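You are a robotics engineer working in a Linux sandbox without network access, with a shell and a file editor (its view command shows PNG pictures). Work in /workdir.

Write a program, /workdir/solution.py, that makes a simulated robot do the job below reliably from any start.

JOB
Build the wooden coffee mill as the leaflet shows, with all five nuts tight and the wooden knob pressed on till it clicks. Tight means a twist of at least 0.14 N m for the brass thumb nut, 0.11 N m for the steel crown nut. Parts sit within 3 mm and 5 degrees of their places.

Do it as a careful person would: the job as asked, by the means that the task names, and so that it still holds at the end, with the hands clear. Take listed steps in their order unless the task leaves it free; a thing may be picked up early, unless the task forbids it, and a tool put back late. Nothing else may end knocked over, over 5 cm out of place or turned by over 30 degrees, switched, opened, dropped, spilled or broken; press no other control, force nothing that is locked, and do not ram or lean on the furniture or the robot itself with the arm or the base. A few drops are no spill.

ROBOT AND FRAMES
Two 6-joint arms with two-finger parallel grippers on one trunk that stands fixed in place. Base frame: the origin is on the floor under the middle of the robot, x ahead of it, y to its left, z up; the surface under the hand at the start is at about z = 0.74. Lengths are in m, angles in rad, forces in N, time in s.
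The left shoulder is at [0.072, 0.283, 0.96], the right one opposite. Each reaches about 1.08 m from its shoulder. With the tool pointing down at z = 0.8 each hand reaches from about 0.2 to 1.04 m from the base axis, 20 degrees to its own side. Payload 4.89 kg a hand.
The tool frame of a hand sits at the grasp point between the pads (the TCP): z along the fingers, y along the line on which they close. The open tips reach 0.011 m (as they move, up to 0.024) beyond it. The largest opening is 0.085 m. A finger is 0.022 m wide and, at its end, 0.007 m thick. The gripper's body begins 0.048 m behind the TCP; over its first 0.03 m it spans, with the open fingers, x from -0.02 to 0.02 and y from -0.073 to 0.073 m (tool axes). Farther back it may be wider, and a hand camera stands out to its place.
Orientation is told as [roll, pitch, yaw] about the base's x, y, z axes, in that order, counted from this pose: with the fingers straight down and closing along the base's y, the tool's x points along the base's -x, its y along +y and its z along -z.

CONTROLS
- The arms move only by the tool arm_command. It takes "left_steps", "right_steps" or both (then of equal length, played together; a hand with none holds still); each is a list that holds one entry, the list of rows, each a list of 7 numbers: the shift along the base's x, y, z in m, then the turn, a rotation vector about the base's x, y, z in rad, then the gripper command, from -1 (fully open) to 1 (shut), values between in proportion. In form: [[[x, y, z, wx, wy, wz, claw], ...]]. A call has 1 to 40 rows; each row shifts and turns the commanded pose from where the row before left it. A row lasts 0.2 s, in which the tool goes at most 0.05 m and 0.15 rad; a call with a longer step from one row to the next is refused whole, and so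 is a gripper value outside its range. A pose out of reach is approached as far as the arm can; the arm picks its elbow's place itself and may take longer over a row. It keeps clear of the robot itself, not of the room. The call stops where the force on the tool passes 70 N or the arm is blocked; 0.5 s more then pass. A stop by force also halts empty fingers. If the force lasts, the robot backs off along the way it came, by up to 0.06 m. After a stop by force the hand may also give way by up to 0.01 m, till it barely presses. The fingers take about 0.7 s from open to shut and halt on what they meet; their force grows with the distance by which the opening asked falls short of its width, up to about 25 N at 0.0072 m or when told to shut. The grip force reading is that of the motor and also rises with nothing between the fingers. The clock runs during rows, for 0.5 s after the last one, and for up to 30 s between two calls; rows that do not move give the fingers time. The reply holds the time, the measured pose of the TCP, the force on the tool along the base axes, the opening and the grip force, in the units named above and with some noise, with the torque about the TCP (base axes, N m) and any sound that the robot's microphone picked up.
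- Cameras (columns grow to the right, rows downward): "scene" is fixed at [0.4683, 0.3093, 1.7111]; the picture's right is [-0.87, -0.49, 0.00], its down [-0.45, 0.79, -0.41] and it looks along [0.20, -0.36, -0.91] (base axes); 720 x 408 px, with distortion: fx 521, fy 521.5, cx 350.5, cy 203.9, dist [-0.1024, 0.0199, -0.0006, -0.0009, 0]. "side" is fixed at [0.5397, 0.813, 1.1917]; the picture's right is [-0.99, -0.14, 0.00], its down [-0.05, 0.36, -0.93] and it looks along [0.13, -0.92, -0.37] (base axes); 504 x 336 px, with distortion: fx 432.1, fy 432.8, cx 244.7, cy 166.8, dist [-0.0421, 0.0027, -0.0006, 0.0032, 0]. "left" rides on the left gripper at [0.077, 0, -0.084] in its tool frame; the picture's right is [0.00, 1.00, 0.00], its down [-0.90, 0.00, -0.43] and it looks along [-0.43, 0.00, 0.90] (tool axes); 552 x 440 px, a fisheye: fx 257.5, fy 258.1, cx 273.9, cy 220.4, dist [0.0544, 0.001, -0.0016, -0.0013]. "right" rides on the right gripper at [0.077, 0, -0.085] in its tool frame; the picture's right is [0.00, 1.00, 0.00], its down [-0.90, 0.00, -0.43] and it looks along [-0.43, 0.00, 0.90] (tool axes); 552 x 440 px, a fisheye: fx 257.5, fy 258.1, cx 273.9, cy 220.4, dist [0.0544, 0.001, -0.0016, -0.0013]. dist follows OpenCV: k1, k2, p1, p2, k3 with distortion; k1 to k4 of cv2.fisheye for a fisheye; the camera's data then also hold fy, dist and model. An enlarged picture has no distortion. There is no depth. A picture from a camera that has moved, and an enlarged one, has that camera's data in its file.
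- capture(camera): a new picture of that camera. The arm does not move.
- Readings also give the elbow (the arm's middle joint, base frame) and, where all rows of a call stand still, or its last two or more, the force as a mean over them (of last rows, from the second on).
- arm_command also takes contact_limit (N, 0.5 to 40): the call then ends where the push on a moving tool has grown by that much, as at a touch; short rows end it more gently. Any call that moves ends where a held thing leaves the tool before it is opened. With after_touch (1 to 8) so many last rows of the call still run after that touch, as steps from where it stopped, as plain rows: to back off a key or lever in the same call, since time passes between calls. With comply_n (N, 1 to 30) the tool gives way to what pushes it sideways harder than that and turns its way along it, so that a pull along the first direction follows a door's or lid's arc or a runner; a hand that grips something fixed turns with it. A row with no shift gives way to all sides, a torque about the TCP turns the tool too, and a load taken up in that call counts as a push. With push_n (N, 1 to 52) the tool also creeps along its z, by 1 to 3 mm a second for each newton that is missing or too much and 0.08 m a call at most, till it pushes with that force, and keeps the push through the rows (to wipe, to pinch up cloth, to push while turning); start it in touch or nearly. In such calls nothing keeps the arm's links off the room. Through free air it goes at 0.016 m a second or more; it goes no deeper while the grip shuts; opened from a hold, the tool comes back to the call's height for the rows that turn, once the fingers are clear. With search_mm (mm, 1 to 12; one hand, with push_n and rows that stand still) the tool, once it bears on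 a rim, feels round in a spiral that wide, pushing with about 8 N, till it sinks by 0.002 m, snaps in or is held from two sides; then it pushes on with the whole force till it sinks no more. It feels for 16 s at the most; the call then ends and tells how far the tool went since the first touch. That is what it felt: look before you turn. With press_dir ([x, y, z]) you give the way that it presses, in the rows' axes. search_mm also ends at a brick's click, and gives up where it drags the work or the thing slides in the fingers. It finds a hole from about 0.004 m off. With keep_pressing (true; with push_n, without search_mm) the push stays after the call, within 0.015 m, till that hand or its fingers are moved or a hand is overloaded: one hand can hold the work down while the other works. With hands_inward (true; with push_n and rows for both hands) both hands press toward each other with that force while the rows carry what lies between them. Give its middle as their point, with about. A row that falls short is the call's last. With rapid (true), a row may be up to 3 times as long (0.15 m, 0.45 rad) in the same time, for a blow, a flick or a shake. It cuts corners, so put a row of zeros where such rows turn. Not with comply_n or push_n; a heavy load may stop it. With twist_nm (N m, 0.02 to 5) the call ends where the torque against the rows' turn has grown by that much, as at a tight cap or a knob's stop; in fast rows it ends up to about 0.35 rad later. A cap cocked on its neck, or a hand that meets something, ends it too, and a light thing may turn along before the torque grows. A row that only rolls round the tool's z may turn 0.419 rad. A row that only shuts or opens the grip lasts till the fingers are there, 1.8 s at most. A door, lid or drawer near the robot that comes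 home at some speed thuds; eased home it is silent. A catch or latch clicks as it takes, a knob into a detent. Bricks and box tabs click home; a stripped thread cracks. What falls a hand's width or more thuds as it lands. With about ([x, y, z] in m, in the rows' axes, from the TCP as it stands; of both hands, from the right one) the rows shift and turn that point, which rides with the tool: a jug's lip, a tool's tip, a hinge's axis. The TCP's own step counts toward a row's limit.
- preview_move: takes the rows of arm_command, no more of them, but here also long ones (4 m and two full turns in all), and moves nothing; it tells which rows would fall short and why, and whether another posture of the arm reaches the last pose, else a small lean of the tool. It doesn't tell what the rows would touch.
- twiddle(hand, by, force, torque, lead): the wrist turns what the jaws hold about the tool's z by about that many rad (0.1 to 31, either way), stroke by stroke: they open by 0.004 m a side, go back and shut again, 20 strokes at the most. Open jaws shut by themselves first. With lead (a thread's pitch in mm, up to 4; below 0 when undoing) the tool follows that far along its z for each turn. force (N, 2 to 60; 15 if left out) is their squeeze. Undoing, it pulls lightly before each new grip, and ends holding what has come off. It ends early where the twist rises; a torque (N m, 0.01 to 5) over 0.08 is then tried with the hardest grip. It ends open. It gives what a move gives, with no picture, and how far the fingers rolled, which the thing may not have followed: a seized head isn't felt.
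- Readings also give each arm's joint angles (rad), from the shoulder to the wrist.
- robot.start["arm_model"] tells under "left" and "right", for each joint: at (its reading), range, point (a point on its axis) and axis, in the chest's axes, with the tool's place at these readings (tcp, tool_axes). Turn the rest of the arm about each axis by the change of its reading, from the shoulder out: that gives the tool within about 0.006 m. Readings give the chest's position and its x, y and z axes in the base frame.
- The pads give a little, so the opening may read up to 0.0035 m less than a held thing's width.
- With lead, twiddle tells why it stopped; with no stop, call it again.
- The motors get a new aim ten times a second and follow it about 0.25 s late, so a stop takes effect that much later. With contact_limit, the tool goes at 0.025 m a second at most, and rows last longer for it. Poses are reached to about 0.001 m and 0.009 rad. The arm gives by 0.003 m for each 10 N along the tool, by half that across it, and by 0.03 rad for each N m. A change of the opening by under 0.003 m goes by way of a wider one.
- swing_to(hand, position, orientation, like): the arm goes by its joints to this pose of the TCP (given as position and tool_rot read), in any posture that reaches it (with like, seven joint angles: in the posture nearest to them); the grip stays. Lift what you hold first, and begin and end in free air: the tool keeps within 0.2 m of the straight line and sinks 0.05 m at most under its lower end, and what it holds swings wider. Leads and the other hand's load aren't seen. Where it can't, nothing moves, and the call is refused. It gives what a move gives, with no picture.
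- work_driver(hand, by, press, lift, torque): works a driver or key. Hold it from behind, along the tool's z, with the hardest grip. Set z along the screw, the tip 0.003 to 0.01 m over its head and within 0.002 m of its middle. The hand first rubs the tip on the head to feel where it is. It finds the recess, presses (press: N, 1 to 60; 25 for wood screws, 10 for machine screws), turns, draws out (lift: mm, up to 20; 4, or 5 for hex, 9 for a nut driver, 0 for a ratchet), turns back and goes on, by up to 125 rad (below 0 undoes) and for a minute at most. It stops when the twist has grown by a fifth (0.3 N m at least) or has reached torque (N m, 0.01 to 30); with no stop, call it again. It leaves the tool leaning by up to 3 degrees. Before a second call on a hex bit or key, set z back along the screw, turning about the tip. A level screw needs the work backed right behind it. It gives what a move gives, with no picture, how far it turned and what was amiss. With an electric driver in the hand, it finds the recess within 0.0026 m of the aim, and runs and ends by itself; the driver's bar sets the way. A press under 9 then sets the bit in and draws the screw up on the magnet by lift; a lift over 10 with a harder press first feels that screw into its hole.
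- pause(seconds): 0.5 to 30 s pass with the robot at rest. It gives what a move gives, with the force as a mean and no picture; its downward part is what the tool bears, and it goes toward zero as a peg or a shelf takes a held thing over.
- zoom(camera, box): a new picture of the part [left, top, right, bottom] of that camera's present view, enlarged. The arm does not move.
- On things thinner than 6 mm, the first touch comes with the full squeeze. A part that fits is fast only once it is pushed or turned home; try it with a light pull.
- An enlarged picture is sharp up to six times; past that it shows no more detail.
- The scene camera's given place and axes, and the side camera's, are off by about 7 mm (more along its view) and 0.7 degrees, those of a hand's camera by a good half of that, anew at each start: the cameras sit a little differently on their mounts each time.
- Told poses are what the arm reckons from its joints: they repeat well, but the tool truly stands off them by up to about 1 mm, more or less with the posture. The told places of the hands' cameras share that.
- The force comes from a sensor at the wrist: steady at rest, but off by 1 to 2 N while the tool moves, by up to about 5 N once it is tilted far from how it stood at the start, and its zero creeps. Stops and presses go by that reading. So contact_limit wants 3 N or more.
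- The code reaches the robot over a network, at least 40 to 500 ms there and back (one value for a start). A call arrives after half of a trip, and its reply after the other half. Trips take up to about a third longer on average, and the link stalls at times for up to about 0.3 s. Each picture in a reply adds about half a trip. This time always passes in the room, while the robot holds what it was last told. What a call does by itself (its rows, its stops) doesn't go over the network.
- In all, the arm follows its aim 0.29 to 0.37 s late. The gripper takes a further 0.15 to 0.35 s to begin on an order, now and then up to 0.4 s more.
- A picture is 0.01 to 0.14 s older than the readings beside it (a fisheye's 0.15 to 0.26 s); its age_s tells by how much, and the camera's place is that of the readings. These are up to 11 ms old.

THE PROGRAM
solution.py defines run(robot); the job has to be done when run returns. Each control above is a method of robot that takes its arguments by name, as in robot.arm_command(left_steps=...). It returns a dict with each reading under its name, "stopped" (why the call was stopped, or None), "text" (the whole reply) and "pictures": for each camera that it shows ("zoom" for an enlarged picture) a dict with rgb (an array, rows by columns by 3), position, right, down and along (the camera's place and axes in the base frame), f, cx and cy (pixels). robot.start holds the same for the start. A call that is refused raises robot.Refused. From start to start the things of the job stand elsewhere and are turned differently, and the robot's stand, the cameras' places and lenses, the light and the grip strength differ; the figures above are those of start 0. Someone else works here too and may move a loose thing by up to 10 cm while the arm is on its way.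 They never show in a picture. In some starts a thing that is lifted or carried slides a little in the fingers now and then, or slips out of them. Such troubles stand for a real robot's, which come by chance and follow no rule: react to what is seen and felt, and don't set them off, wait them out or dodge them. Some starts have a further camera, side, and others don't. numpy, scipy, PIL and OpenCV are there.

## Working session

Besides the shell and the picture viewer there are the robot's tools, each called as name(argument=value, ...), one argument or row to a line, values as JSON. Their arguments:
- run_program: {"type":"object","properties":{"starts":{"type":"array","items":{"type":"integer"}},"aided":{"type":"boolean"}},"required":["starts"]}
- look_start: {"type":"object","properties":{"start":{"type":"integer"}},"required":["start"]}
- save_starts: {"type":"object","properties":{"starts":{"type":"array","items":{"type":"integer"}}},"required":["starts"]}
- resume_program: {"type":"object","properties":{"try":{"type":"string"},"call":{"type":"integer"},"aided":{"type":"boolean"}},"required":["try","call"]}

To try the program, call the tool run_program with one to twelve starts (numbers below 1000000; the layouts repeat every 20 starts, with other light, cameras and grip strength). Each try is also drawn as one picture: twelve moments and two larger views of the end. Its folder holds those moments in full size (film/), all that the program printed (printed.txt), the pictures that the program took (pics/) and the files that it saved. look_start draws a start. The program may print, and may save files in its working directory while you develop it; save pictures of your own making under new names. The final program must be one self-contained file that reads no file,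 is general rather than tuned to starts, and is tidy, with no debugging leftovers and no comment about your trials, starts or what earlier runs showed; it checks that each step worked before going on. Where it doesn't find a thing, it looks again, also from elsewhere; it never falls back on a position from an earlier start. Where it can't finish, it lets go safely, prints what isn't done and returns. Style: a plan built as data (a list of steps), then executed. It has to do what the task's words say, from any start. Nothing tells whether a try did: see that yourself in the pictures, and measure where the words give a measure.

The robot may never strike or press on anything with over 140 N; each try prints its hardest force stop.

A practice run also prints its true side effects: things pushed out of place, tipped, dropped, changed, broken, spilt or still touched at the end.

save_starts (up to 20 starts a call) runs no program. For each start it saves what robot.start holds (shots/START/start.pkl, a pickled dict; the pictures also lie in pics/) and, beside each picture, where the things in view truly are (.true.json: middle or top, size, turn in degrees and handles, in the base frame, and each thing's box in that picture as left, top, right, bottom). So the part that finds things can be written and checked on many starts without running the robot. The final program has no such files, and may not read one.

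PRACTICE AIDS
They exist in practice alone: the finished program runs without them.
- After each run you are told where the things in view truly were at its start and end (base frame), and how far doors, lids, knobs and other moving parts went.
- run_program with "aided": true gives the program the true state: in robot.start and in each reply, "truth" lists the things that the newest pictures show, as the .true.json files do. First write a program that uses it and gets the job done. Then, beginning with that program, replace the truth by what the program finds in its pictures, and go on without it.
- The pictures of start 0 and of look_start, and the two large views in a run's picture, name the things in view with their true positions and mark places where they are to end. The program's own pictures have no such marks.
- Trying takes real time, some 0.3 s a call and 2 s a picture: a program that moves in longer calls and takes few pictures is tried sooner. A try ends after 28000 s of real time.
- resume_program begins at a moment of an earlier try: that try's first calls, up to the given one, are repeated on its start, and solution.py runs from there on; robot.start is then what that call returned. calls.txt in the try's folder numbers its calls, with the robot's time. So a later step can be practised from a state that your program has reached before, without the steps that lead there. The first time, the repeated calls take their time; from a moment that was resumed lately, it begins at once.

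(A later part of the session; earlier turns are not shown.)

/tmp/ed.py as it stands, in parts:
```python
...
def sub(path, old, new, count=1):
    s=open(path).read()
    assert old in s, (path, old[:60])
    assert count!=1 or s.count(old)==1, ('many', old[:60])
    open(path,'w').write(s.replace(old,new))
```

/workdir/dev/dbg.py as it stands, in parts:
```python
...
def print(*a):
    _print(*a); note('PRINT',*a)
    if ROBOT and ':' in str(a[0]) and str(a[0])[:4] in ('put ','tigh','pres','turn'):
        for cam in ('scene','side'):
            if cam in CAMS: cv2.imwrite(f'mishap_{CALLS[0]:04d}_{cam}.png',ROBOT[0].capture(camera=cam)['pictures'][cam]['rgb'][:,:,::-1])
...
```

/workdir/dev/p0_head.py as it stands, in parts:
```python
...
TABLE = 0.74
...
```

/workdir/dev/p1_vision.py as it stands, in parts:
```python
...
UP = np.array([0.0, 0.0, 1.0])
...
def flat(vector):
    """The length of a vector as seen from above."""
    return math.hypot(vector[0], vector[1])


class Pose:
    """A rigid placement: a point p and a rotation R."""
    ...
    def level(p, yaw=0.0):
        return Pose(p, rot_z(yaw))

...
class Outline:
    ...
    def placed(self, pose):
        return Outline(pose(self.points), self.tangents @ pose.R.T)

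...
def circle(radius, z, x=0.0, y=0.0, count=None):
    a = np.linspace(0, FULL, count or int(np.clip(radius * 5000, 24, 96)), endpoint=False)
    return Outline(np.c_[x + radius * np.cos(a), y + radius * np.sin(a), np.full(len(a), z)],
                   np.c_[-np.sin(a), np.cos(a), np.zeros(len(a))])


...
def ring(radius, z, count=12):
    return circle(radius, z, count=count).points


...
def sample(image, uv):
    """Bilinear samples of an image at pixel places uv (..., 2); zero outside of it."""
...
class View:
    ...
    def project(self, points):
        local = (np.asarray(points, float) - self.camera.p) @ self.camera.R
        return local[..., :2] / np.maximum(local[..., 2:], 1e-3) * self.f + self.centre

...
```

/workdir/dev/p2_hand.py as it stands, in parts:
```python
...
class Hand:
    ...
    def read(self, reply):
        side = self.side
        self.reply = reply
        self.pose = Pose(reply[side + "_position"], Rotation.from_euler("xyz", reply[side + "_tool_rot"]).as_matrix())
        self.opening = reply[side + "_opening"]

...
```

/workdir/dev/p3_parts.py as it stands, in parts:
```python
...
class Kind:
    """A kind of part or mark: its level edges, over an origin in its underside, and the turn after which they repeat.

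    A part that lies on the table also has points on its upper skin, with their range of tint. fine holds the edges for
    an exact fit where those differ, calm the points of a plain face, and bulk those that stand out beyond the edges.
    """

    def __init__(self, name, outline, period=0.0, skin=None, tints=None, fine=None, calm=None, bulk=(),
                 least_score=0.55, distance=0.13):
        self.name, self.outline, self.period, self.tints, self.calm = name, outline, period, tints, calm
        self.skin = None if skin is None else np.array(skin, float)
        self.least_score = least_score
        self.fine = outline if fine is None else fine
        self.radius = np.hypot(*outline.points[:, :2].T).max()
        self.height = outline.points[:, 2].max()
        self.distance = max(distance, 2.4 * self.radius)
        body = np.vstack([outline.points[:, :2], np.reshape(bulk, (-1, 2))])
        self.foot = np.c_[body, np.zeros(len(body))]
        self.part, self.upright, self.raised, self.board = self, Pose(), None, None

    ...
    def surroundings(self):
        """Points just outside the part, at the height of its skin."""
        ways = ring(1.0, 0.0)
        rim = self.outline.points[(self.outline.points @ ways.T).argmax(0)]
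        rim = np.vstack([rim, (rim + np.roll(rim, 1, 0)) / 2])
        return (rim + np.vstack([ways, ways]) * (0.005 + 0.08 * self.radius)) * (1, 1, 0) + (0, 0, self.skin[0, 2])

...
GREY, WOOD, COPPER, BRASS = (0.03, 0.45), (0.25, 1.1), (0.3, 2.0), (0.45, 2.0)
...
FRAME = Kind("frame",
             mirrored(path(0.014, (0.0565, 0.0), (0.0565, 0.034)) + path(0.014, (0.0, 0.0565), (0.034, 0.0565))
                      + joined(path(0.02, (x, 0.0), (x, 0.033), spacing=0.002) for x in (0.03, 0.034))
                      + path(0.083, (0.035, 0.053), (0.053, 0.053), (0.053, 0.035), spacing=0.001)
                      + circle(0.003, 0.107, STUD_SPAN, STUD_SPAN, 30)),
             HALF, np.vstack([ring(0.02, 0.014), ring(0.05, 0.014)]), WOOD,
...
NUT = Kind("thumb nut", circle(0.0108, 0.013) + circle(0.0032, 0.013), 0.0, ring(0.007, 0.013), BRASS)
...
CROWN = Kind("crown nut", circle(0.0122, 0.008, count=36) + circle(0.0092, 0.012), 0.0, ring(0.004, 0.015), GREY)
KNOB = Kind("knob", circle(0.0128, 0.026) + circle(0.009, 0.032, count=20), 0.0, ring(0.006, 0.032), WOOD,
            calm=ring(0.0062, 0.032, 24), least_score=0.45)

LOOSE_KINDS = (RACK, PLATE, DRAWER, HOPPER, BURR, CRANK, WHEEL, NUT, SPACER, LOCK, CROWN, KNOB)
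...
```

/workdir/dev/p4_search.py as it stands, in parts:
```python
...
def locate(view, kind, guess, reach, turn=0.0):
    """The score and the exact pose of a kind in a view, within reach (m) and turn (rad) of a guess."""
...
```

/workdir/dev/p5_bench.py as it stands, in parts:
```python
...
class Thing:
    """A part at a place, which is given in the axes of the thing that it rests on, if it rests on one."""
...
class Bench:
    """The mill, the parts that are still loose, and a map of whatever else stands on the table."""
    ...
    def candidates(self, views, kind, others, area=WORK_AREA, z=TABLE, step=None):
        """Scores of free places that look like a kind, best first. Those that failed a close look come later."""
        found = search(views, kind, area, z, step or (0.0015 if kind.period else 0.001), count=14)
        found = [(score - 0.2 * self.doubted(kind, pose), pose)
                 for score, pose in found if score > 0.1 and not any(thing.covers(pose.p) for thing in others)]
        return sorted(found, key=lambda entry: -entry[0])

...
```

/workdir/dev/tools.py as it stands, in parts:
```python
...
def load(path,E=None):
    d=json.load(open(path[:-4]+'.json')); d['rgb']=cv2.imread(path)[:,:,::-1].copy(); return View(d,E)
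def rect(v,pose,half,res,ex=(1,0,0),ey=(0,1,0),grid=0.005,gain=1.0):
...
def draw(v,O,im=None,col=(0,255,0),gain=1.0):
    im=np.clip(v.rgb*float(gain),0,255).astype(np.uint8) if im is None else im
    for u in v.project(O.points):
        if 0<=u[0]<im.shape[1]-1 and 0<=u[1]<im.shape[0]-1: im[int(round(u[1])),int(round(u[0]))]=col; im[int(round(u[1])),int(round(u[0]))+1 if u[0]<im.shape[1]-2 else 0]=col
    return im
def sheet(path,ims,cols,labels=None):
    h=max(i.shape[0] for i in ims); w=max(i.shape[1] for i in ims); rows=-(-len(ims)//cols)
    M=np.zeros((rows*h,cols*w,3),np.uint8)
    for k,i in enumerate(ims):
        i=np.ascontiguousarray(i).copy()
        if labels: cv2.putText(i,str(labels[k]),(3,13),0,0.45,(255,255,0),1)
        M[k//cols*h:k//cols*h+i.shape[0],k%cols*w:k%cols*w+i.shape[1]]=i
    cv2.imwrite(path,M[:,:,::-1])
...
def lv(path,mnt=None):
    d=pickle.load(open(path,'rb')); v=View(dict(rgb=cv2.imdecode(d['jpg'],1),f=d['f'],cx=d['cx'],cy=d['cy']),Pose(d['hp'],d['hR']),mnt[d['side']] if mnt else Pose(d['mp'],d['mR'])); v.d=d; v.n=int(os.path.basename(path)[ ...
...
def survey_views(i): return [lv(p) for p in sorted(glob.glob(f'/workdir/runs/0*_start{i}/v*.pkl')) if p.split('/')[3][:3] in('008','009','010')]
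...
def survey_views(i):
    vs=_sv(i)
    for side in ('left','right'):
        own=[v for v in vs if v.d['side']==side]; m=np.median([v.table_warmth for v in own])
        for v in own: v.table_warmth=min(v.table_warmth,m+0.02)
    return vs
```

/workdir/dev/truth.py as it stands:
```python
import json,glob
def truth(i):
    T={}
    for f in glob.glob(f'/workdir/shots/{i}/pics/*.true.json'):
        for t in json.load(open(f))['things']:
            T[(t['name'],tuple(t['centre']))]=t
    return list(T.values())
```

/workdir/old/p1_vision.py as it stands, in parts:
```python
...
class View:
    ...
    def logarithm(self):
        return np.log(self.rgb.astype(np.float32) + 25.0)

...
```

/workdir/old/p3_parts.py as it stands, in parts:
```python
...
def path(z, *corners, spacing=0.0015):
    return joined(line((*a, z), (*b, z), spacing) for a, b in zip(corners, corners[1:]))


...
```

```bash
cd /workdir; cat > /tmp/k2.py <<'E'
exec(open('/workdir/dev/tools.py').read())
def views_of(i):
    if i<20: return survey_views(i)
    vs=[lv(p) for p in sorted(glob.glob(glob.glob(f'/workdir/runs/0*_start{i}')[0 if i!=23 else 0]+'/v*.pkl') if False else glob.glob(sorted(glob.glob(f'/workdir/runs/0*_start{i}'))[0]+'/v*.pkl'))[:9]]
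    for side in ('left','right'):
        own=[v for v in vs if v.d['side']==side]; m=np.median([v.table_warmth for v in own])
        for v in own: v.table_warmth=min(v.table_warmth,m+0.02)
    return vs
STARTS=list(range(20))+[20,21,22,23,24,29,32,35,36]
def best_view(vs,p):
    def inward(v):
        u=v.project(p); r,c=v.rgb.shape[:2]; return min(u[0],c-u[0],u[1],r-u[1])
    return max(vs,key=inward)
E
cat > /tmp/k3.py <<'E'
exec(open('/tmp/k2.py').read())
ims=[];lab=[];C={}
for i in STARTS:
    vs=views_of(i); b=Bench(); 
    L,_=pickle.load(open(f'/workdir/my/stock{i%20}.pkl','rb')); KN={k.name:k for k in (FRAME,*LOOSE_KINDS)}
    others=[Thing(KN[n],Pose.level(p,y)) for n,p,y in L if n!='knob']
    c=b.candidates(vs,KNOB,others)[:3]; C[i]=[(s,p.p) for s,p in c]
    print(i,[(round(s,2),p.p[:2].round(3).tolist()) for s,p in c],flush=True)
    for s,p in c[:2]:
        v=best_view(vs,p.p+UP*0.03)
        im=rect(v,Pose(p.p+UP*0.03),0.03,0.0004,grid=0); im=np.clip(255*(im/max(100,np.percentile(im,99)))**0.8,0,255).astype(np.uint8)
        ims.append(im); lab.append(f'{i} {s:.2f}')
sheet('/workdir/my/m.png',ims,10,lab); pickle.dump(C,open('/tmp/knobc.pkl','wb'))
E
python3 /tmp/k3.py
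```

```text
0 [(0.42, [0.741, 0.125]), (0.39, [0.708, -0.381]), (0.35, [0.641, -0.38])]
1 [(0.39, [0.75, -0.09]), (0.33, [0.493, -0.392]), (0.31, [0.299, -0.072])]
2 [(0.48, [0.596, -0.215]), (0.34, [0.615, -0.335]), (0.23, [1.018, -0.465])]
3 [(0.57, [0.435, -0.091]), (0.4, [0.491, -0.483]), (0.27, [0.555, -0.48])]
4 [(0.4, [0.517, -0.333]), (0.27, [0.662, -0.434]), (0.22, [1.038, -0.076])]
5 [(0.41, [0.536, -0.273]), (0.32, [0.615, -0.334]), (0.26, [0.536, -0.333])]
6 [(0.51, [0.589, -0.135]), (0.28, [0.532, -0.384]), (0.21, [0.532, -0.459])]
7 [(0.41, [0.371, 0.063]), (0.32, [0.532, -0.386]), (0.32, [0.616, -0.388])]
8 [(0.35, [0.611, -0.281]), (0.3, [0.481, -0.438]), (0.23, [0.838, -0.443])]
9 [(0.62, [0.604, -0.156]), (0.35, [0.702, -0.456]), (0.33, [0.535, -0.29])]
10 [(0.56, [0.391, -0.139]), (0.23, [0.914, -0.4]), (0.22, [0.74, -0.453])]
11 [(0.42, [0.537, -0.256]), (0.23, [0.576, -0.338]), (0.22, [0.899, -0.45])]
12 [(0.32, [1.035, -0.397]), (0.31, [0.468, 0.083]), (0.31, [0.901, -0.497])]
13 [(0.57, [0.475, -0.095]), (0.36, [0.497, -0.282]), (0.29, [0.983, 0.215])]
14 [(0.36, [0.757, -0.257]), (0.34, [0.493, -0.436]), (0.22, [0.872, -0.444])]
15 [(0.55, [0.534, -0.34]), (0.34, [0.658, -0.383]), (0.31, [0.904, -0.5])]
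16 [(0.37, [0.707, -0.332]), (0.35, [0.692, -0.235]), (0.32, [0.646, -0.334])]
17 [(0.52, [0.633, -0.126]), (0.33, [0.539, -0.492]), (0.27, [0.952, -0.109])]
18 [(0.46, [0.569, -0.36]), (0.33, [0.587, -0.432]), (0.28, [0.659, -0.426])]
19 [(0.45, [0.629, -0.077]), (0.29, [0.489, -0.383]), (0.23, [0.484, -0.45])]
20 [(0.38, [0.642, -0.387]), (0.32, [0.707, -0.382]), (0.24, [0.744, 0.13])]
21 [(0.69, [0.29, -0.067]), (0.3, [0.564, -0.385]), (0.27, [0.498, -0.383])]
22 [(0.43, [0.6, -0.222]), (0.36, [0.541, -0.343]), (0.2, [0.863, -0.456])]
23 [(0.48, [0.438, -0.089]), (0.27, [0.999, 0.011]), (0.27, [0.563, -0.479])]
24 [(0.55, [0.52, -0.333]), (0.37, [0.59, -0.441]), (0.25, [0.666, -0.436])]
29 [(0.6, [0.596, -0.159]), (0.31, [0.607, -0.287]), (0.26, [0.532, -0.283])]
32 [(0.38, [0.663, -0.378]), (0.38, [0.468, 0.09]), (0.25, [0.911, -0.497])]
35 [(0.63, [0.507, -0.132]), (0.52, [0.536, -0.336]), (0.38, [0.658, -0.377])]
36 [(0.4, [0.695, -0.24]), (0.35, [0.708, -0.338]), (0.31, [0.639, -0.332])]
```

View /workdir/my/m.png

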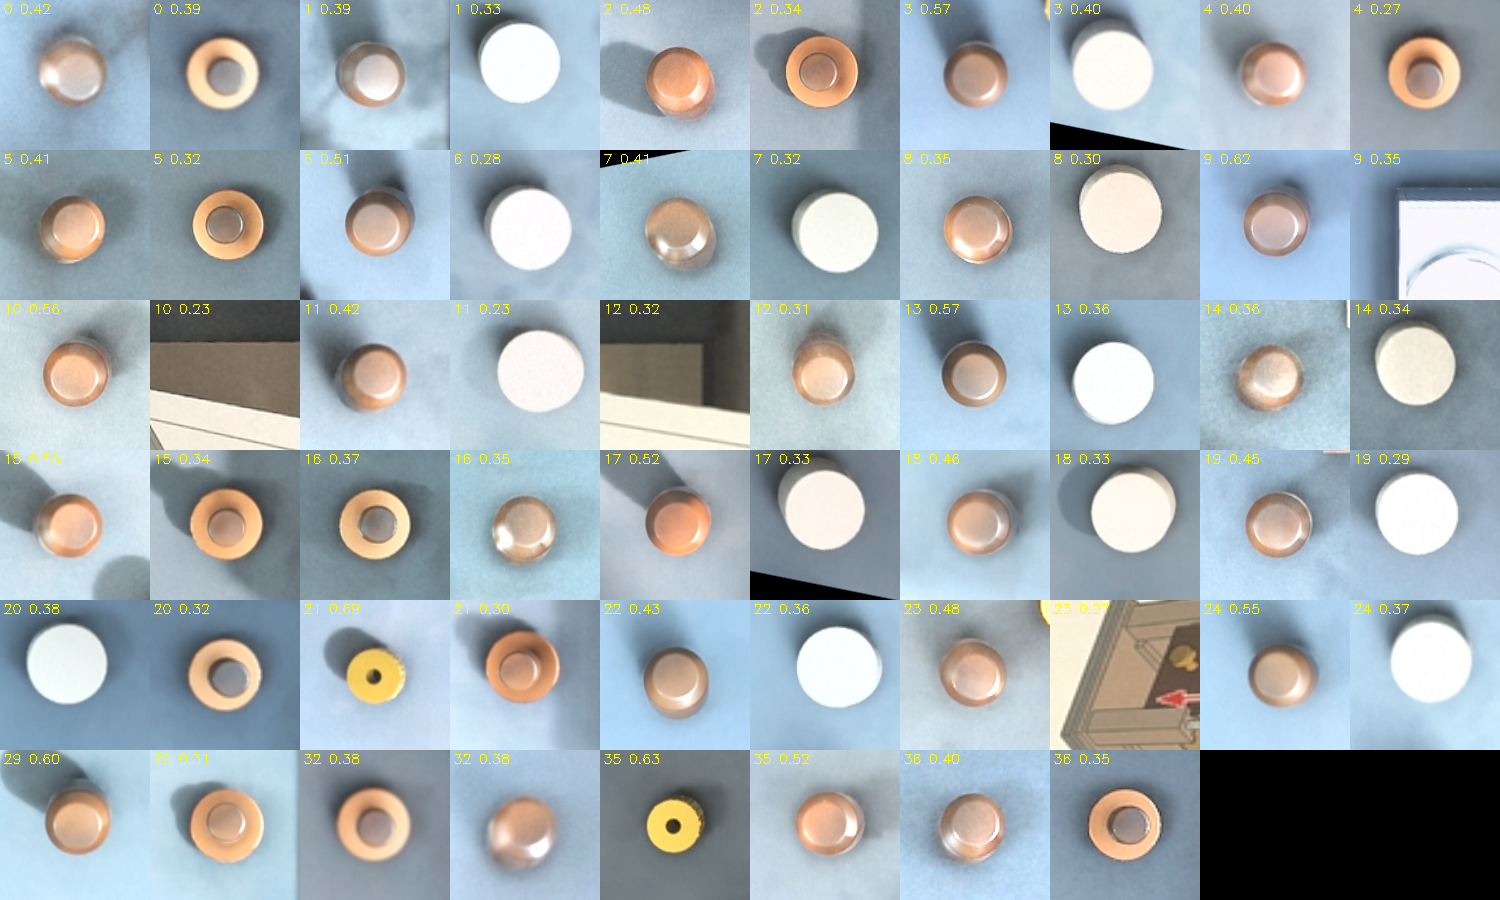

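```bash
cd /workdir; cat >> /tmp/k2.py <<'E'
TRUE={0:(.741,.125),1:(.75,-.09),2:(.596,-.215),3:(.435,-.091),4:(.517,-.333),5:(.536,-.273),6:(.589,-.135),7:(.371,.063),8:(.611,-.281),9:(.604,-.156),10:(.391,-.139),11:(.537,-.256),12:(.468,.083),13:(.475,-.095),14:(.757,-.257),15:(.534,-.34),16:(.692,-.235),17:(.633,-.126),18:(.569,-.36),19:(.629,-.077)}
E
cat > /tmp/k4.py <<'E'
exec(open('/tmp/k2.py').read())
D=[]
radii=np.arange(0,0.0225,0.001)
for i in STARTS:
    vs=views_of(i); b=Bench()
    L,_=pickle.load(open(f'/workdir/my/stock{i%20}.pkl','rb')); KN={k.name:k for k in (FRAME,*LOOSE_KINDS)}
    others=[Thing(KN[n],Pose.level(p,y)) for n,p,y in L if n!='knob']
    c=b.candidates(vs,KNOB,others)[:8]
    for s,p in c:
        v=best_view(vs,p.p+UP*0.03); t=flat(p.p[:2]-TRUE[i%20])<0.013
        tint=[sample(v.tint(),v.project(p(ring(r,0.028,24)))).mean() for r in radii]
        lum=v.logarithm.mean(2); br=[sample(lum,v.project(p(ring(r,0.028,24)))).mean() for r in radii]
        D.append((i,t,s,p.p,np.array(tint),np.array(br)-np.median(sample(lum,v.project(p(ring(0.024,0.028,24)))))))
pickle.dump(D,open('/tmp/kd.pkl','wb'))
np.set_printoptions(precision=2)
for want in (True,False):
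    print(want)
    for i,t,s,p,ti,br in D:
        if t==want and (t or s>0.3): print(i,f'{s:.2f}',p[:2],ti[[3,6,9,11,13,14,15,16,18]],br[[3,7,11]])
E
python3 /tmp/k4.py
```

```text
True
0 0.42 [0.74 0.12] [0.45 0.44 0.46 0.49 0.35 0.25 0.17 0.13 0.08] [ 0.12  0.14 -0.08]
1 0.39 [ 0.75 -0.09] [0.35 0.35 0.42 0.46 0.3  0.2  0.14 0.11 0.09] [ 0.13  0.14 -0.28]
2 0.48 [ 0.6  -0.21] [0.8  0.78 0.68 0.61 0.38 0.27 0.18 0.12 0.05] [-0.15 -0.14 -0.25]
3 0.57 [ 0.43 -0.09] [0.67 0.66 0.63 0.63 0.31 0.16 0.08 0.06 0.05] [-0.26 -0.25 -0.53]
4 0.40 [ 0.52 -0.33] [0.49 0.48 0.52 0.53 0.29 0.18 0.11 0.08 0.07] [-0.04 -0.01 -0.31]
5 0.41 [ 0.54 -0.27] [0.61 0.61 0.63 0.62 0.38 0.24 0.15 0.11 0.06] [ 0.28  0.25 -0.03]
6 0.51 [ 0.59 -0.14] [0.51 0.51 0.52 0.59 0.31 0.16 0.07 0.04 0.03] [-0.16 -0.16 -0.52]
7 0.41 [0.37 0.06] [0.61 0.6  0.54 0.49 0.3  0.22 0.17 0.14 0.09] [-0.12 -0.11 -0.07]
8 0.35 [ 0.61 -0.28] [0.54 0.53 0.48 0.53 0.36 0.22 0.11 0.04 0.01] [-0.09 -0.07 -0.16]
9 0.62 [ 0.6  -0.16] [0.52 0.51 0.51 0.58 0.34 0.16 0.08 0.05 0.03] [-0.05 -0.06 -0.36]
10 0.56 [ 0.39 -0.14] [0.59 0.58 0.56 0.62 0.39 0.2  0.12 0.09 0.08] [-0.07 -0.08 -0.38]
11 0.42 [ 0.54 -0.26] [0.53 0.53 0.57 0.58 0.34 0.21 0.13 0.09 0.07] [-0.14 -0.13 -0.48]
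12 0.31 [0.47 0.08] [0.43 0.43 0.46 0.47 0.27 0.16 0.1  0.08 0.05] [ 0.05  0.01 -0.28]
13 0.57 [ 0.47 -0.09] [0.55 0.54 0.58 0.62 0.3  0.16 0.1  0.07 0.06] [-0.16 -0.15 -0.58]
14 0.36 [ 0.76 -0.26] [0.35 0.36 0.45 0.46 0.27 0.18 0.12 0.08 0.04] [ 0.13  0.14 -0.2 ]
15 0.55 [ 0.53 -0.34] [0.57 0.58 0.64 0.56 0.28 0.18 0.12 0.09 0.06] [-0.1  -0.1  -0.37]
16 0.35 [ 0.69 -0.23] [0.54 0.52 0.5  0.51 0.3  0.19 0.11 0.07 0.03] [-0.08 -0.03 -0.17]
17 0.52 [ 0.63 -0.13] [0.75 0.74 0.69 0.66 0.37 0.21 0.11 0.07 0.05] [-0.14 -0.14 -0.33]
18 0.46 [ 0.57 -0.36] [0.54 0.53 0.53 0.55 0.28 0.17 0.11 0.08 0.06] [-0.1  -0.05 -0.27]
19 0.45 [ 0.63 -0.08] [0.48 0.48 0.5  0.56 0.29 0.14 0.06 0.03 0.01] [-0.09 -0.07 -0.32]
20 0.24 [0.74 0.13] [0.32 0.37 0.33 0.29 0.27 0.25 0.23 0.21 0.15] [ 0.17  0.06 -0.01]
21 0.25 [ 0.74 -0.09] [0.24 0.26 0.36 0.44 0.27 0.17 0.12 0.09 0.08] [ 0.32  0.28 -0.08]
22 0.43 [ 0.6  -0.22] [0.7  0.68 0.62 0.58 0.34 0.22 0.14 0.09 0.02] [-0.22 -0.22 -0.42]
23 0.48 [ 0.44 -0.09] [0.45 0.45 0.46 0.48 0.33 0.22 0.14 0.1  0.07] [-0.04 -0.04 -0.27]
24 0.55 [ 0.52 -0.33] [0.61 0.61 0.6  0.52 0.3  0.21 0.13 0.08 0.03] [-0.17 -0.18 -0.46]
29 0.60 [ 0.6  -0.16] [0.68 0.66 0.65 0.63 0.38 0.23 0.13 0.07 0.03] [-0.18 -0.17 -0.47]
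32 0.38 [0.47 0.09] [0.62 0.58 0.52 0.45 0.29 0.21 0.14 0.09 0.04] [-0.13 -0.09 -0.05]
35 0.52 [ 0.54 -0.34] [0.56 0.55 0.54 0.55 0.29 0.16 0.09 0.06 0.04] [-0.08 -0.07 -0.18]
36 0.40 [ 0.7  -0.24] [0.54 0.53 0.55 0.56 0.35 0.23 0.14 0.09 0.04] [-0.03 -0.02 -0.2 ]
False
0 0.39 [ 0.71 -0.38] [0.34 0.46 0.62 0.6  0.57 0.52 0.41 0.25 0.08] [0.09 0.04 0.5 ]
0 0.35 [ 0.64 -0.38] [0.33 0.33 0.33 0.33 0.32 0.3  0.26 0.21 0.11] [0.57 0.57 0.57]
1 0.33 [ 0.49 -0.39] [0.3  0.3  0.3  0.28 0.23 0.21 0.19 0.17 0.14] [0.28 0.28 0.26]
1 0.31 [ 0.3  -0.07] [0.38 0.45 0.28 0.09 0.02 0.02 0.02 0.02 0.02] [1.85 2.25 2.18]
2 0.34 [ 0.61 -0.33] [0.62 0.71 0.79 0.81 0.68 0.54 0.4  0.27 0.06] [-0.2  -0.22 -0.07]
3 0.40 [ 0.49 -0.48] [0.35 0.35 0.35 0.33 0.28 0.26 0.24 0.23 0.2 ] [0.22 0.22 0.21]
5 0.32 [ 0.61 -0.33] [0.49 0.5  0.81 0.83 0.72 0.54 0.31 0.14 0.04] [-0.18 -0.2   0.15]
7 0.32 [ 0.53 -0.39] [0.33 0.33 0.33 0.32 0.3  0.27 0.24 0.2  0.16] [0.64 0.64 0.48]
7 0.32 [ 0.62 -0.39] [0.51 0.62 0.82 0.87 0.78 0.63 0.42 0.23 0.03] [-0.15 -0.14  0.11]
9 0.35 [ 0.7  -0.46] [0.35 0.35 0.33 0.26 0.18 0.16 0.16 0.16 0.16] [0.58 0.58 0.31]
9 0.33 [ 0.54 -0.29] [0.36 0.36 0.36 0.34 0.29 0.26 0.23 0.21 0.17] [0.65 0.65 0.52]
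9 0.32 [ 0.62 -0.29] [0.53 0.61 0.81 0.9  0.81 0.66 0.43 0.21 0.03] [-0.04 -0.01  0.17]
12 0.32 [ 1.04 -0.4 ] [0.36 0.35 0.35 0.33 0.3  0.28 0.26 0.24 0.22] [0.18 0.18 0.21]
12 0.31 [ 0.9 -0.5] [0.55 0.55 0.54 0.51 0.43 0.4  0.36 0.33 0.26] [0.07 0.07 0.06]
13 0.36 [ 0.5  -0.28] [0.32 0.32 0.32 0.3  0.24 0.22 0.2  0.18 0.15] [0.39 0.39 0.36]
14 0.34 [ 0.49 -0.44] [0.32 0.32 0.31 0.3  0.25 0.22 0.19 0.18 0.14] [0.56 0.55 0.51]
15 0.34 [ 0.66 -0.38] [0.58 0.62 0.79 0.81 0.72 0.59 0.37 0.16 0.03] [0.13 0.09 0.37]
15 0.31 [ 0.9 -0.5] [0.55 0.55 0.54 0.52 0.45 0.38 0.36 0.31 0.27] [0.07 0.07 0.07]
16 0.37 [ 0.71 -0.33] [0.39 0.49 0.71 0.72 0.64 0.54 0.36 0.18 0.07] [-0.03  0.03  0.43]
16 0.32 [ 0.65 -0.33] [0.33 0.33 0.32 0.26 0.22 0.2  0.18 0.17 0.15] [0.59 0.59 0.3 ]
17 0.33 [ 0.54 -0.49] [0.29 0.28 0.28 0.26 0.21 0.19 0.17 0.16 0.13] [0.67 0.67 0.58]
18 0.33 [ 0.59 -0.43] [0.31 0.31 0.31 0.3  0.25 0.23 0.21 0.2  0.18] [0.53 0.53 0.49]
20 0.38 [ 0.64 -0.39] [0.37 0.37 0.36 0.34 0.27 0.24 0.21 0.19 0.15] [0.59 0.6  0.52]
20 0.32 [ 0.71 -0.38] [0.39 0.57 0.75 0.8  0.75 0.65 0.48 0.27 0.07] [0.04 0.05 0.46]
21 0.69 [ 0.29 -0.07] [0.91 1.02 0.94 0.59 0.12 0.04 0.03 0.03 0.02] [-0.5  -0.23 -0.25]
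21 0.30 [ 0.56 -0.39] [0.7  0.75 0.82 0.76 0.58 0.49 0.4  0.32 0.14] [-0.09 -0.19 -0.26]
22 0.36 [ 0.54 -0.34] [0.33 0.33 0.33 0.3  0.24 0.22 0.2  0.18 0.15] [0.35 0.35 0.32]
24 0.37 [ 0.59 -0.44] [0.33 0.33 0.33 0.3  0.25 0.22 0.21 0.19 0.16] [0.24 0.24 0.23]
29 0.31 [ 0.61 -0.29] [0.67 0.66 0.81 0.87 0.79 0.63 0.39 0.18 0.05] [-0.26 -0.24 -0.21]
32 0.38 [ 0.66 -0.38] [0.38 0.49 0.62 0.63 0.57 0.51 0.4  0.24 0.05] [-0.03 -0.06  0.31]
35 0.63 [ 0.51 -0.13] [0.84 0.93 0.87 0.59 0.15 0.06 0.04 0.03 0.02] [-0.02  0.42 -0.02]
35 0.38 [ 0.66 -0.38] [0.35 0.52 0.73 0.74 0.66 0.57 0.4  0.2  0.05] [ 0.03 -0.02  0.46]
36 0.35 [ 0.71 -0.34] [0.44 0.58 0.75 0.81 0.73 0.61 0.41 0.2  0.05] [-0.07 -0.16  0.28]
36 0.31 [ 0.64 -0.33] [0.32 0.32 0.31 0.28 0.22 0.2  0.18 0.17 0.14] [0.63 0.63 0.35]
```

```bash
cd /workdir; cat > /tmp/k5.py <<'E'
exec(open('/tmp/k2.py').read())
def mk(sr,tints,gap,calm,outl=None,sz=0.028):
    k=Kind("knob", outl or KNOB.outline, 0.0, ring(sr, sz,16), tints, calm=None if calm is None else ring(calm,0.032,24), least_score=0.45)
    k.surroundings=lambda: ring(0.0128+gap,sz,24)
    return k
o2=circle(0.0128,0.026)+circle(0.0085,0.032,count=20)
V={'old':KNOB,'a':mk(0.0105,(0.35,1.1),0.0027,0.0062),'b':mk(0.0105,(0.35,1.1),0.0027,None),'c':mk(0.0105,(0.35,1.1),0.0027,0.004),'d':mk(0.0105,(0.35,0.75),0.0027,0.003),'e':mk(0.0105,(0.35,0.75),0.0035,0.003)}
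for i in STARTS:
    vs=views_of(i); b=Bench()
    L,_=pickle.load(open(f'/workdir/my/stock{i%20}.pkl','rb')); KN={k.name:k for k in (FRAME,*LOOSE_KINDS)}
    others=[Thing(KN[n],Pose.level(p,y)) for n,p,y in L if n!='knob']+[Thing(NUT,Pose(p)) for j,p in ((21,(0.29,-0.067,0.74)),(35,(0.507,-0.132,.74)),(1,(0.299,-0.072,.74))) if j==i]
    out=[]
    for n,K in V.items():
        c=b.candidates(vs,K,others)
        t=[s for s,p in c if flat(p.p[:2]-TRUE[i%20])<0.013]; f=[(s,p) for s,p in c if flat(p.p[:2]-TRUE[i%20])>=0.013]
        out.append(f'{n} {max(t+[0]):.2f}/{f[0][0] if f else 0:.2f}')
    print(i,' '.join(out),f[0][1].p[:2].round(2) if f else '',flush=True)
E
time python3 /tmp/k5.py; grep -h 'decoy' runs/02*/log.txt | grep -v '^#' | grep knob
```

```text
0 old 0.42/0.39 a 0.32/0.19 b 0.52/0.56 c 0.42/0.19 d 0.42/0.19 e 0.45/0.24 [ 0.71 -0.38]
1 old 0.39/0.33 a 0.34/0.14 b 0.70/0.51 c 0.35/0.20 d 0.35/0.21 e 0.37/0.23 [ 0.49 -0.46]
2 old 0.48/0.34 a 0.44/0.19 b 0.72/0.56 c 0.39/0.21 d 0.36/0.20 e 0.37/0.21 [ 0.86 -0.45]
3 old 0.57/0.40 a 0.56/0.21 b 0.78/0.48 c 0.58/0.23 d 0.59/0.23 e 0.60/0.23 [0.99 0.02]
4 old 0.40/0.27 a 0.38/0.19 b 0.73/0.51 c 0.40/0.19 d 0.39/0.20 e 0.40/0.20 [ 1.01 -0.01]
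5 old 0.41/0.32 a 0.33/0.21 b 0.64/0.58 c 0.31/0.28 d 0.26/0.24 e 0.30/0.25 [ 0.86 -0.45]
6 old 0.51/0.28 a 0.50/0.13 b 0.79/0.47 c 0.53/0.17 d 0.57/0.16 e 0.57/0.17 [0.82 0.31]
7 old 0.41/0.32 a 0.32/0.17 b 0.47/0.53 c 0.35/0.18 d 0.35/0.18 e 0.37/0.19 [0.44 0.31]
8 old 0.35/0.30 a 0.31/0.12 b 0.62/0.41 c 0.33/0.14 d 0.35/0.16 e 0.38/0.18 [ 0.56 -0.43]
9 old 0.62/0.35 a 0.59/0.21 b 0.73/0.50 c 0.58/0.30 d 0.58/0.26 e 0.60/0.27 [ 0.97 -0.34]
10 old 0.56/0.23 a 0.54/0.18 b 0.70/0.49 c 0.59/0.18 d 0.57/0.17 e 0.59/0.18 [ 0.81 -0.5 ]
11 old 0.42/0.23 a 0.37/0.20 b 0.70/0.49 c 0.38/0.19 d 0.37/0.21 e 0.40/0.22 [ 1.02 -0.41]
12 old 0.31/0.32 a 0.22/0.24 b 0.48/0.61 c 0.29/0.25 d 0.30/0.26 e 0.32/0.27 [ 0.9 -0.5]
13 old 0.57/0.36 a 0.56/0.26 b 0.85/0.53 c 0.57/0.30 d 0.56/0.30 e 0.56/0.30 [ 0.81 -0.4 ]
14 old 0.36/0.34 a 0.29/0.19 b 0.62/0.50 c 0.32/0.19 d 0.32/0.19 e 0.37/0.19 [1.01 0.13]
15 old 0.55/0.34 a 0.51/0.27 b 0.69/0.55 c 0.52/0.27 d 0.50/0.28 e 0.52/0.29 [ 0.9 -0.5]
16 old 0.35/0.37 a 0.28/0.18 b 0.62/0.56 c 0.32/0.19 d 0.31/0.20 e 0.32/0.23 [ 0.71 -0.33]
17 old 0.52/0.33 a 0.49/0.23 b 0.75/0.56 c 0.41/0.21 d 0.33/0.23 e 0.34/0.23 [ 0.86 -0.27]
18 old 0.46/0.33 a 0.41/0.14 b 0.68/0.50 c 0.47/0.22 d 0.47/0.23 e 0.49/0.23 [ 0.9  -0.25]
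19 old 0.45/0.29 a 0.43/0.20 b 0.73/0.48 c 0.42/0.21 d 0.38/0.22 e 0.39/0.23 [ 0.48 -0.45]
20 old 0.24/0.38 a 0.00/0.19 b 0.00/0.50 c 0.14/0.22 d 0.15/0.18 e 0.18/0.20 [ 0.64 -0.39]
21 old 0.25/0.30 a 0.29/0.22 b 0.61/0.56 c 0.27/0.21 d 0.28/0.18 e 0.30/0.20 [0.53 0.31]
22 old 0.43/0.36 a 0.36/0.19 b 0.69/0.44 c 0.35/0.21 d 0.37/0.21 e 0.39/0.22 [ 0.87 -0.46]
23 old 0.48/0.27 a 0.42/0.22 b 0.67/0.55 c 0.42/0.25 d 0.41/0.23 e 0.44/0.23 [1.   0.01]
24 old 0.55/0.37 a 0.52/0.15 b 0.73/0.39 c 0.52/0.20 d 0.52/0.19 e 0.52/0.19 [ 1.01 -0.02]
29 old 0.60/0.31 a 0.55/0.19 b 0.74/0.50 c 0.52/0.24 d 0.52/0.22 e 0.54/0.23 [ 0.96 -0.34]
32 old 0.38/0.38 a 0.26/0.22 b 0.50/0.52 c 0.30/0.23 d 0.29/0.22 e 0.32/0.26 [ 0.66 -0.38]
35 old 0.52/0.38 a 0.47/0.21 b 0.70/0.52 c 0.51/0.21 d 0.50/0.23 e 0.52/0.27 [ 0.66 -0.38]
36 old 0.40/0.35 a 0.33/0.18 b 0.64/0.49 c 0.35/0.28 d 0.35/0.14 e 0.38/0.17 [ 0.71 -0.34]
   decoy knob [ 0.545 -0.334  0.74 ]
   decoy knob [ 0.612 -0.334  0.74 ]
real	2m12.936s
user	2m17.450s
sys	0m7.283s
```

```bash
cd /workdir; cat > /tmp/e1.py <<'E'
exec(open('/tmp/ed.py').read())
sub('dev/p3_parts.py','''    an exact fit where those differ, calm the points of a plain face, and bulk those that stand out beyond the edges.
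''','''    an exact fit where those differ, calm the points of a plain face, and bulk those that stand out beyond the edges.
    From a gap beyond its edges on, the table shows.
''')
sub('dev/p3_parts.py','''                 least_score=0.55, distance=0.13):''','''                 least_score=0.55, distance=0.13, gap=None):''')
sub('dev/p3_parts.py','''        self.distance = max(distance, 2.4 * self.radius)
''','''        self.distance, self.gap = max(distance, 2.4 * self.radius), gap or 0.005 + 0.08 * self.radius
''')
sub('dev/p3_parts.py','''np.vstack([ways, ways]) * (0.005 + 0.08 * self.radius))''','''np.vstack([ways, ways]) * self.gap)''')
sub('dev/p3_parts.py','''0.0, ring(0.006, 0.032), WOOD,
            calm=ring(0.0062, 0.032, 24), least_score=0.45)''','''0.0, ring(0.0105, 0.028, 16),
            (0.35, 0.75), calm=ring(0.003, 0.032, 24), least_score=0.45, gap=0.0037)''')
E
cat /tmp/ed.py; python3 /tmp/e1.py; cat > /tmp/k6.py <<'E'
exec(open('/workdir/dev/tools.py').read())
import re
items=[]
for f in sorted(glob.glob('/workdir/runs/0[23]*/log.txt')):
    lines=open(f).read().split('\n'); last=0
    for l in lines:
        m=re.match(r'#(\d+)',l)
        if m: last=int(m[1])
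        m=re.match(r'\s+locate knob\*? v(\d+) score (\S+) at \[\s*(\S+)\s+(\S+?)\s*\]',l)
        if m and (abs(float(m[3])-.563)<.01 or '*' not in l): items.append((os.path.dirname(f),int(m[1]),float(m[3]),float(m[4]),m[2]))
        m=re.match(r'\s+decoy (.*?) \[\s*(\S+)\s+(\S+)',l)
        if m: items.append((os.path.dirname(f),last+1,float(m[2]),float(m[3]),'decoy'))
ims=[];lab=[]
def mk(sr,tints,gap,calm,sz=0.028):
    return Kind("knob", KNOB.outline, 0.0, ring(sr, sz,16), tints, calm=ring(calm,0.032,24), gap=gap)
for d,n,x,y,s in items:
    v=lv(f'{d}/v{n:04d}.pkl'); r=[locate(v,K,Pose((x,y,TABLE)),0.0146) for K in (KNOB,mk(0.0105,(0.35,0.95),0.0037,0.003),mk(0.0105,(0.35,0.95),0.0037,0.0062))]
    print(d[-12:],n,s,[round(a,2) for a,_ in r])
    ims.append(cv2.resize(draw(v,KNOB.outline.placed(r[0][1])),(250,250))); lab.append(f'{d[-11:]} {n} {r[0][0]:.2f}')
sheet('/workdir/my/m.png',ims,6,lab)
E
python3 /tmp/k6.py
```

```text
import re
def sub(path, old, new, count=1):
    s=open(path).read()
    assert old in s, (path, old[:60])
    assert count!=1 or s.count(old)==1, ('many', old[:60])
    open(path,'w').write(s.replace(old,new))
/023_start22 60 decoy [0.18, 0.18, 0.18]
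/023_start22 62 decoy [0.22, 0.29, 0.17]
/023_start22 65 decoy [-0.09, -0.09, -0.11]
/023_start22 67 decoy [0.16, 0.16, 0.19]
/024_start23 622 0.68 [0.62, 0.62, 0.66]
/026_start23 317 0.67 [0.64, 0.64, 0.67]
/036_start36 882 0.62 [0.59, 0.6, 0.63]
/037_start21 662 0.28 [0.12, 0.35, 0.29]
/037_start21 688 0.02 [0.02, 0.02, 0.01]
/037_start21 718 0.51 [0.29, 0.45, 0.37]
/037_start21 756 0.51 [0.26, 0.44, 0.33]
/037_start21 770 0.52 [0.28, 0.45, 0.34]
```

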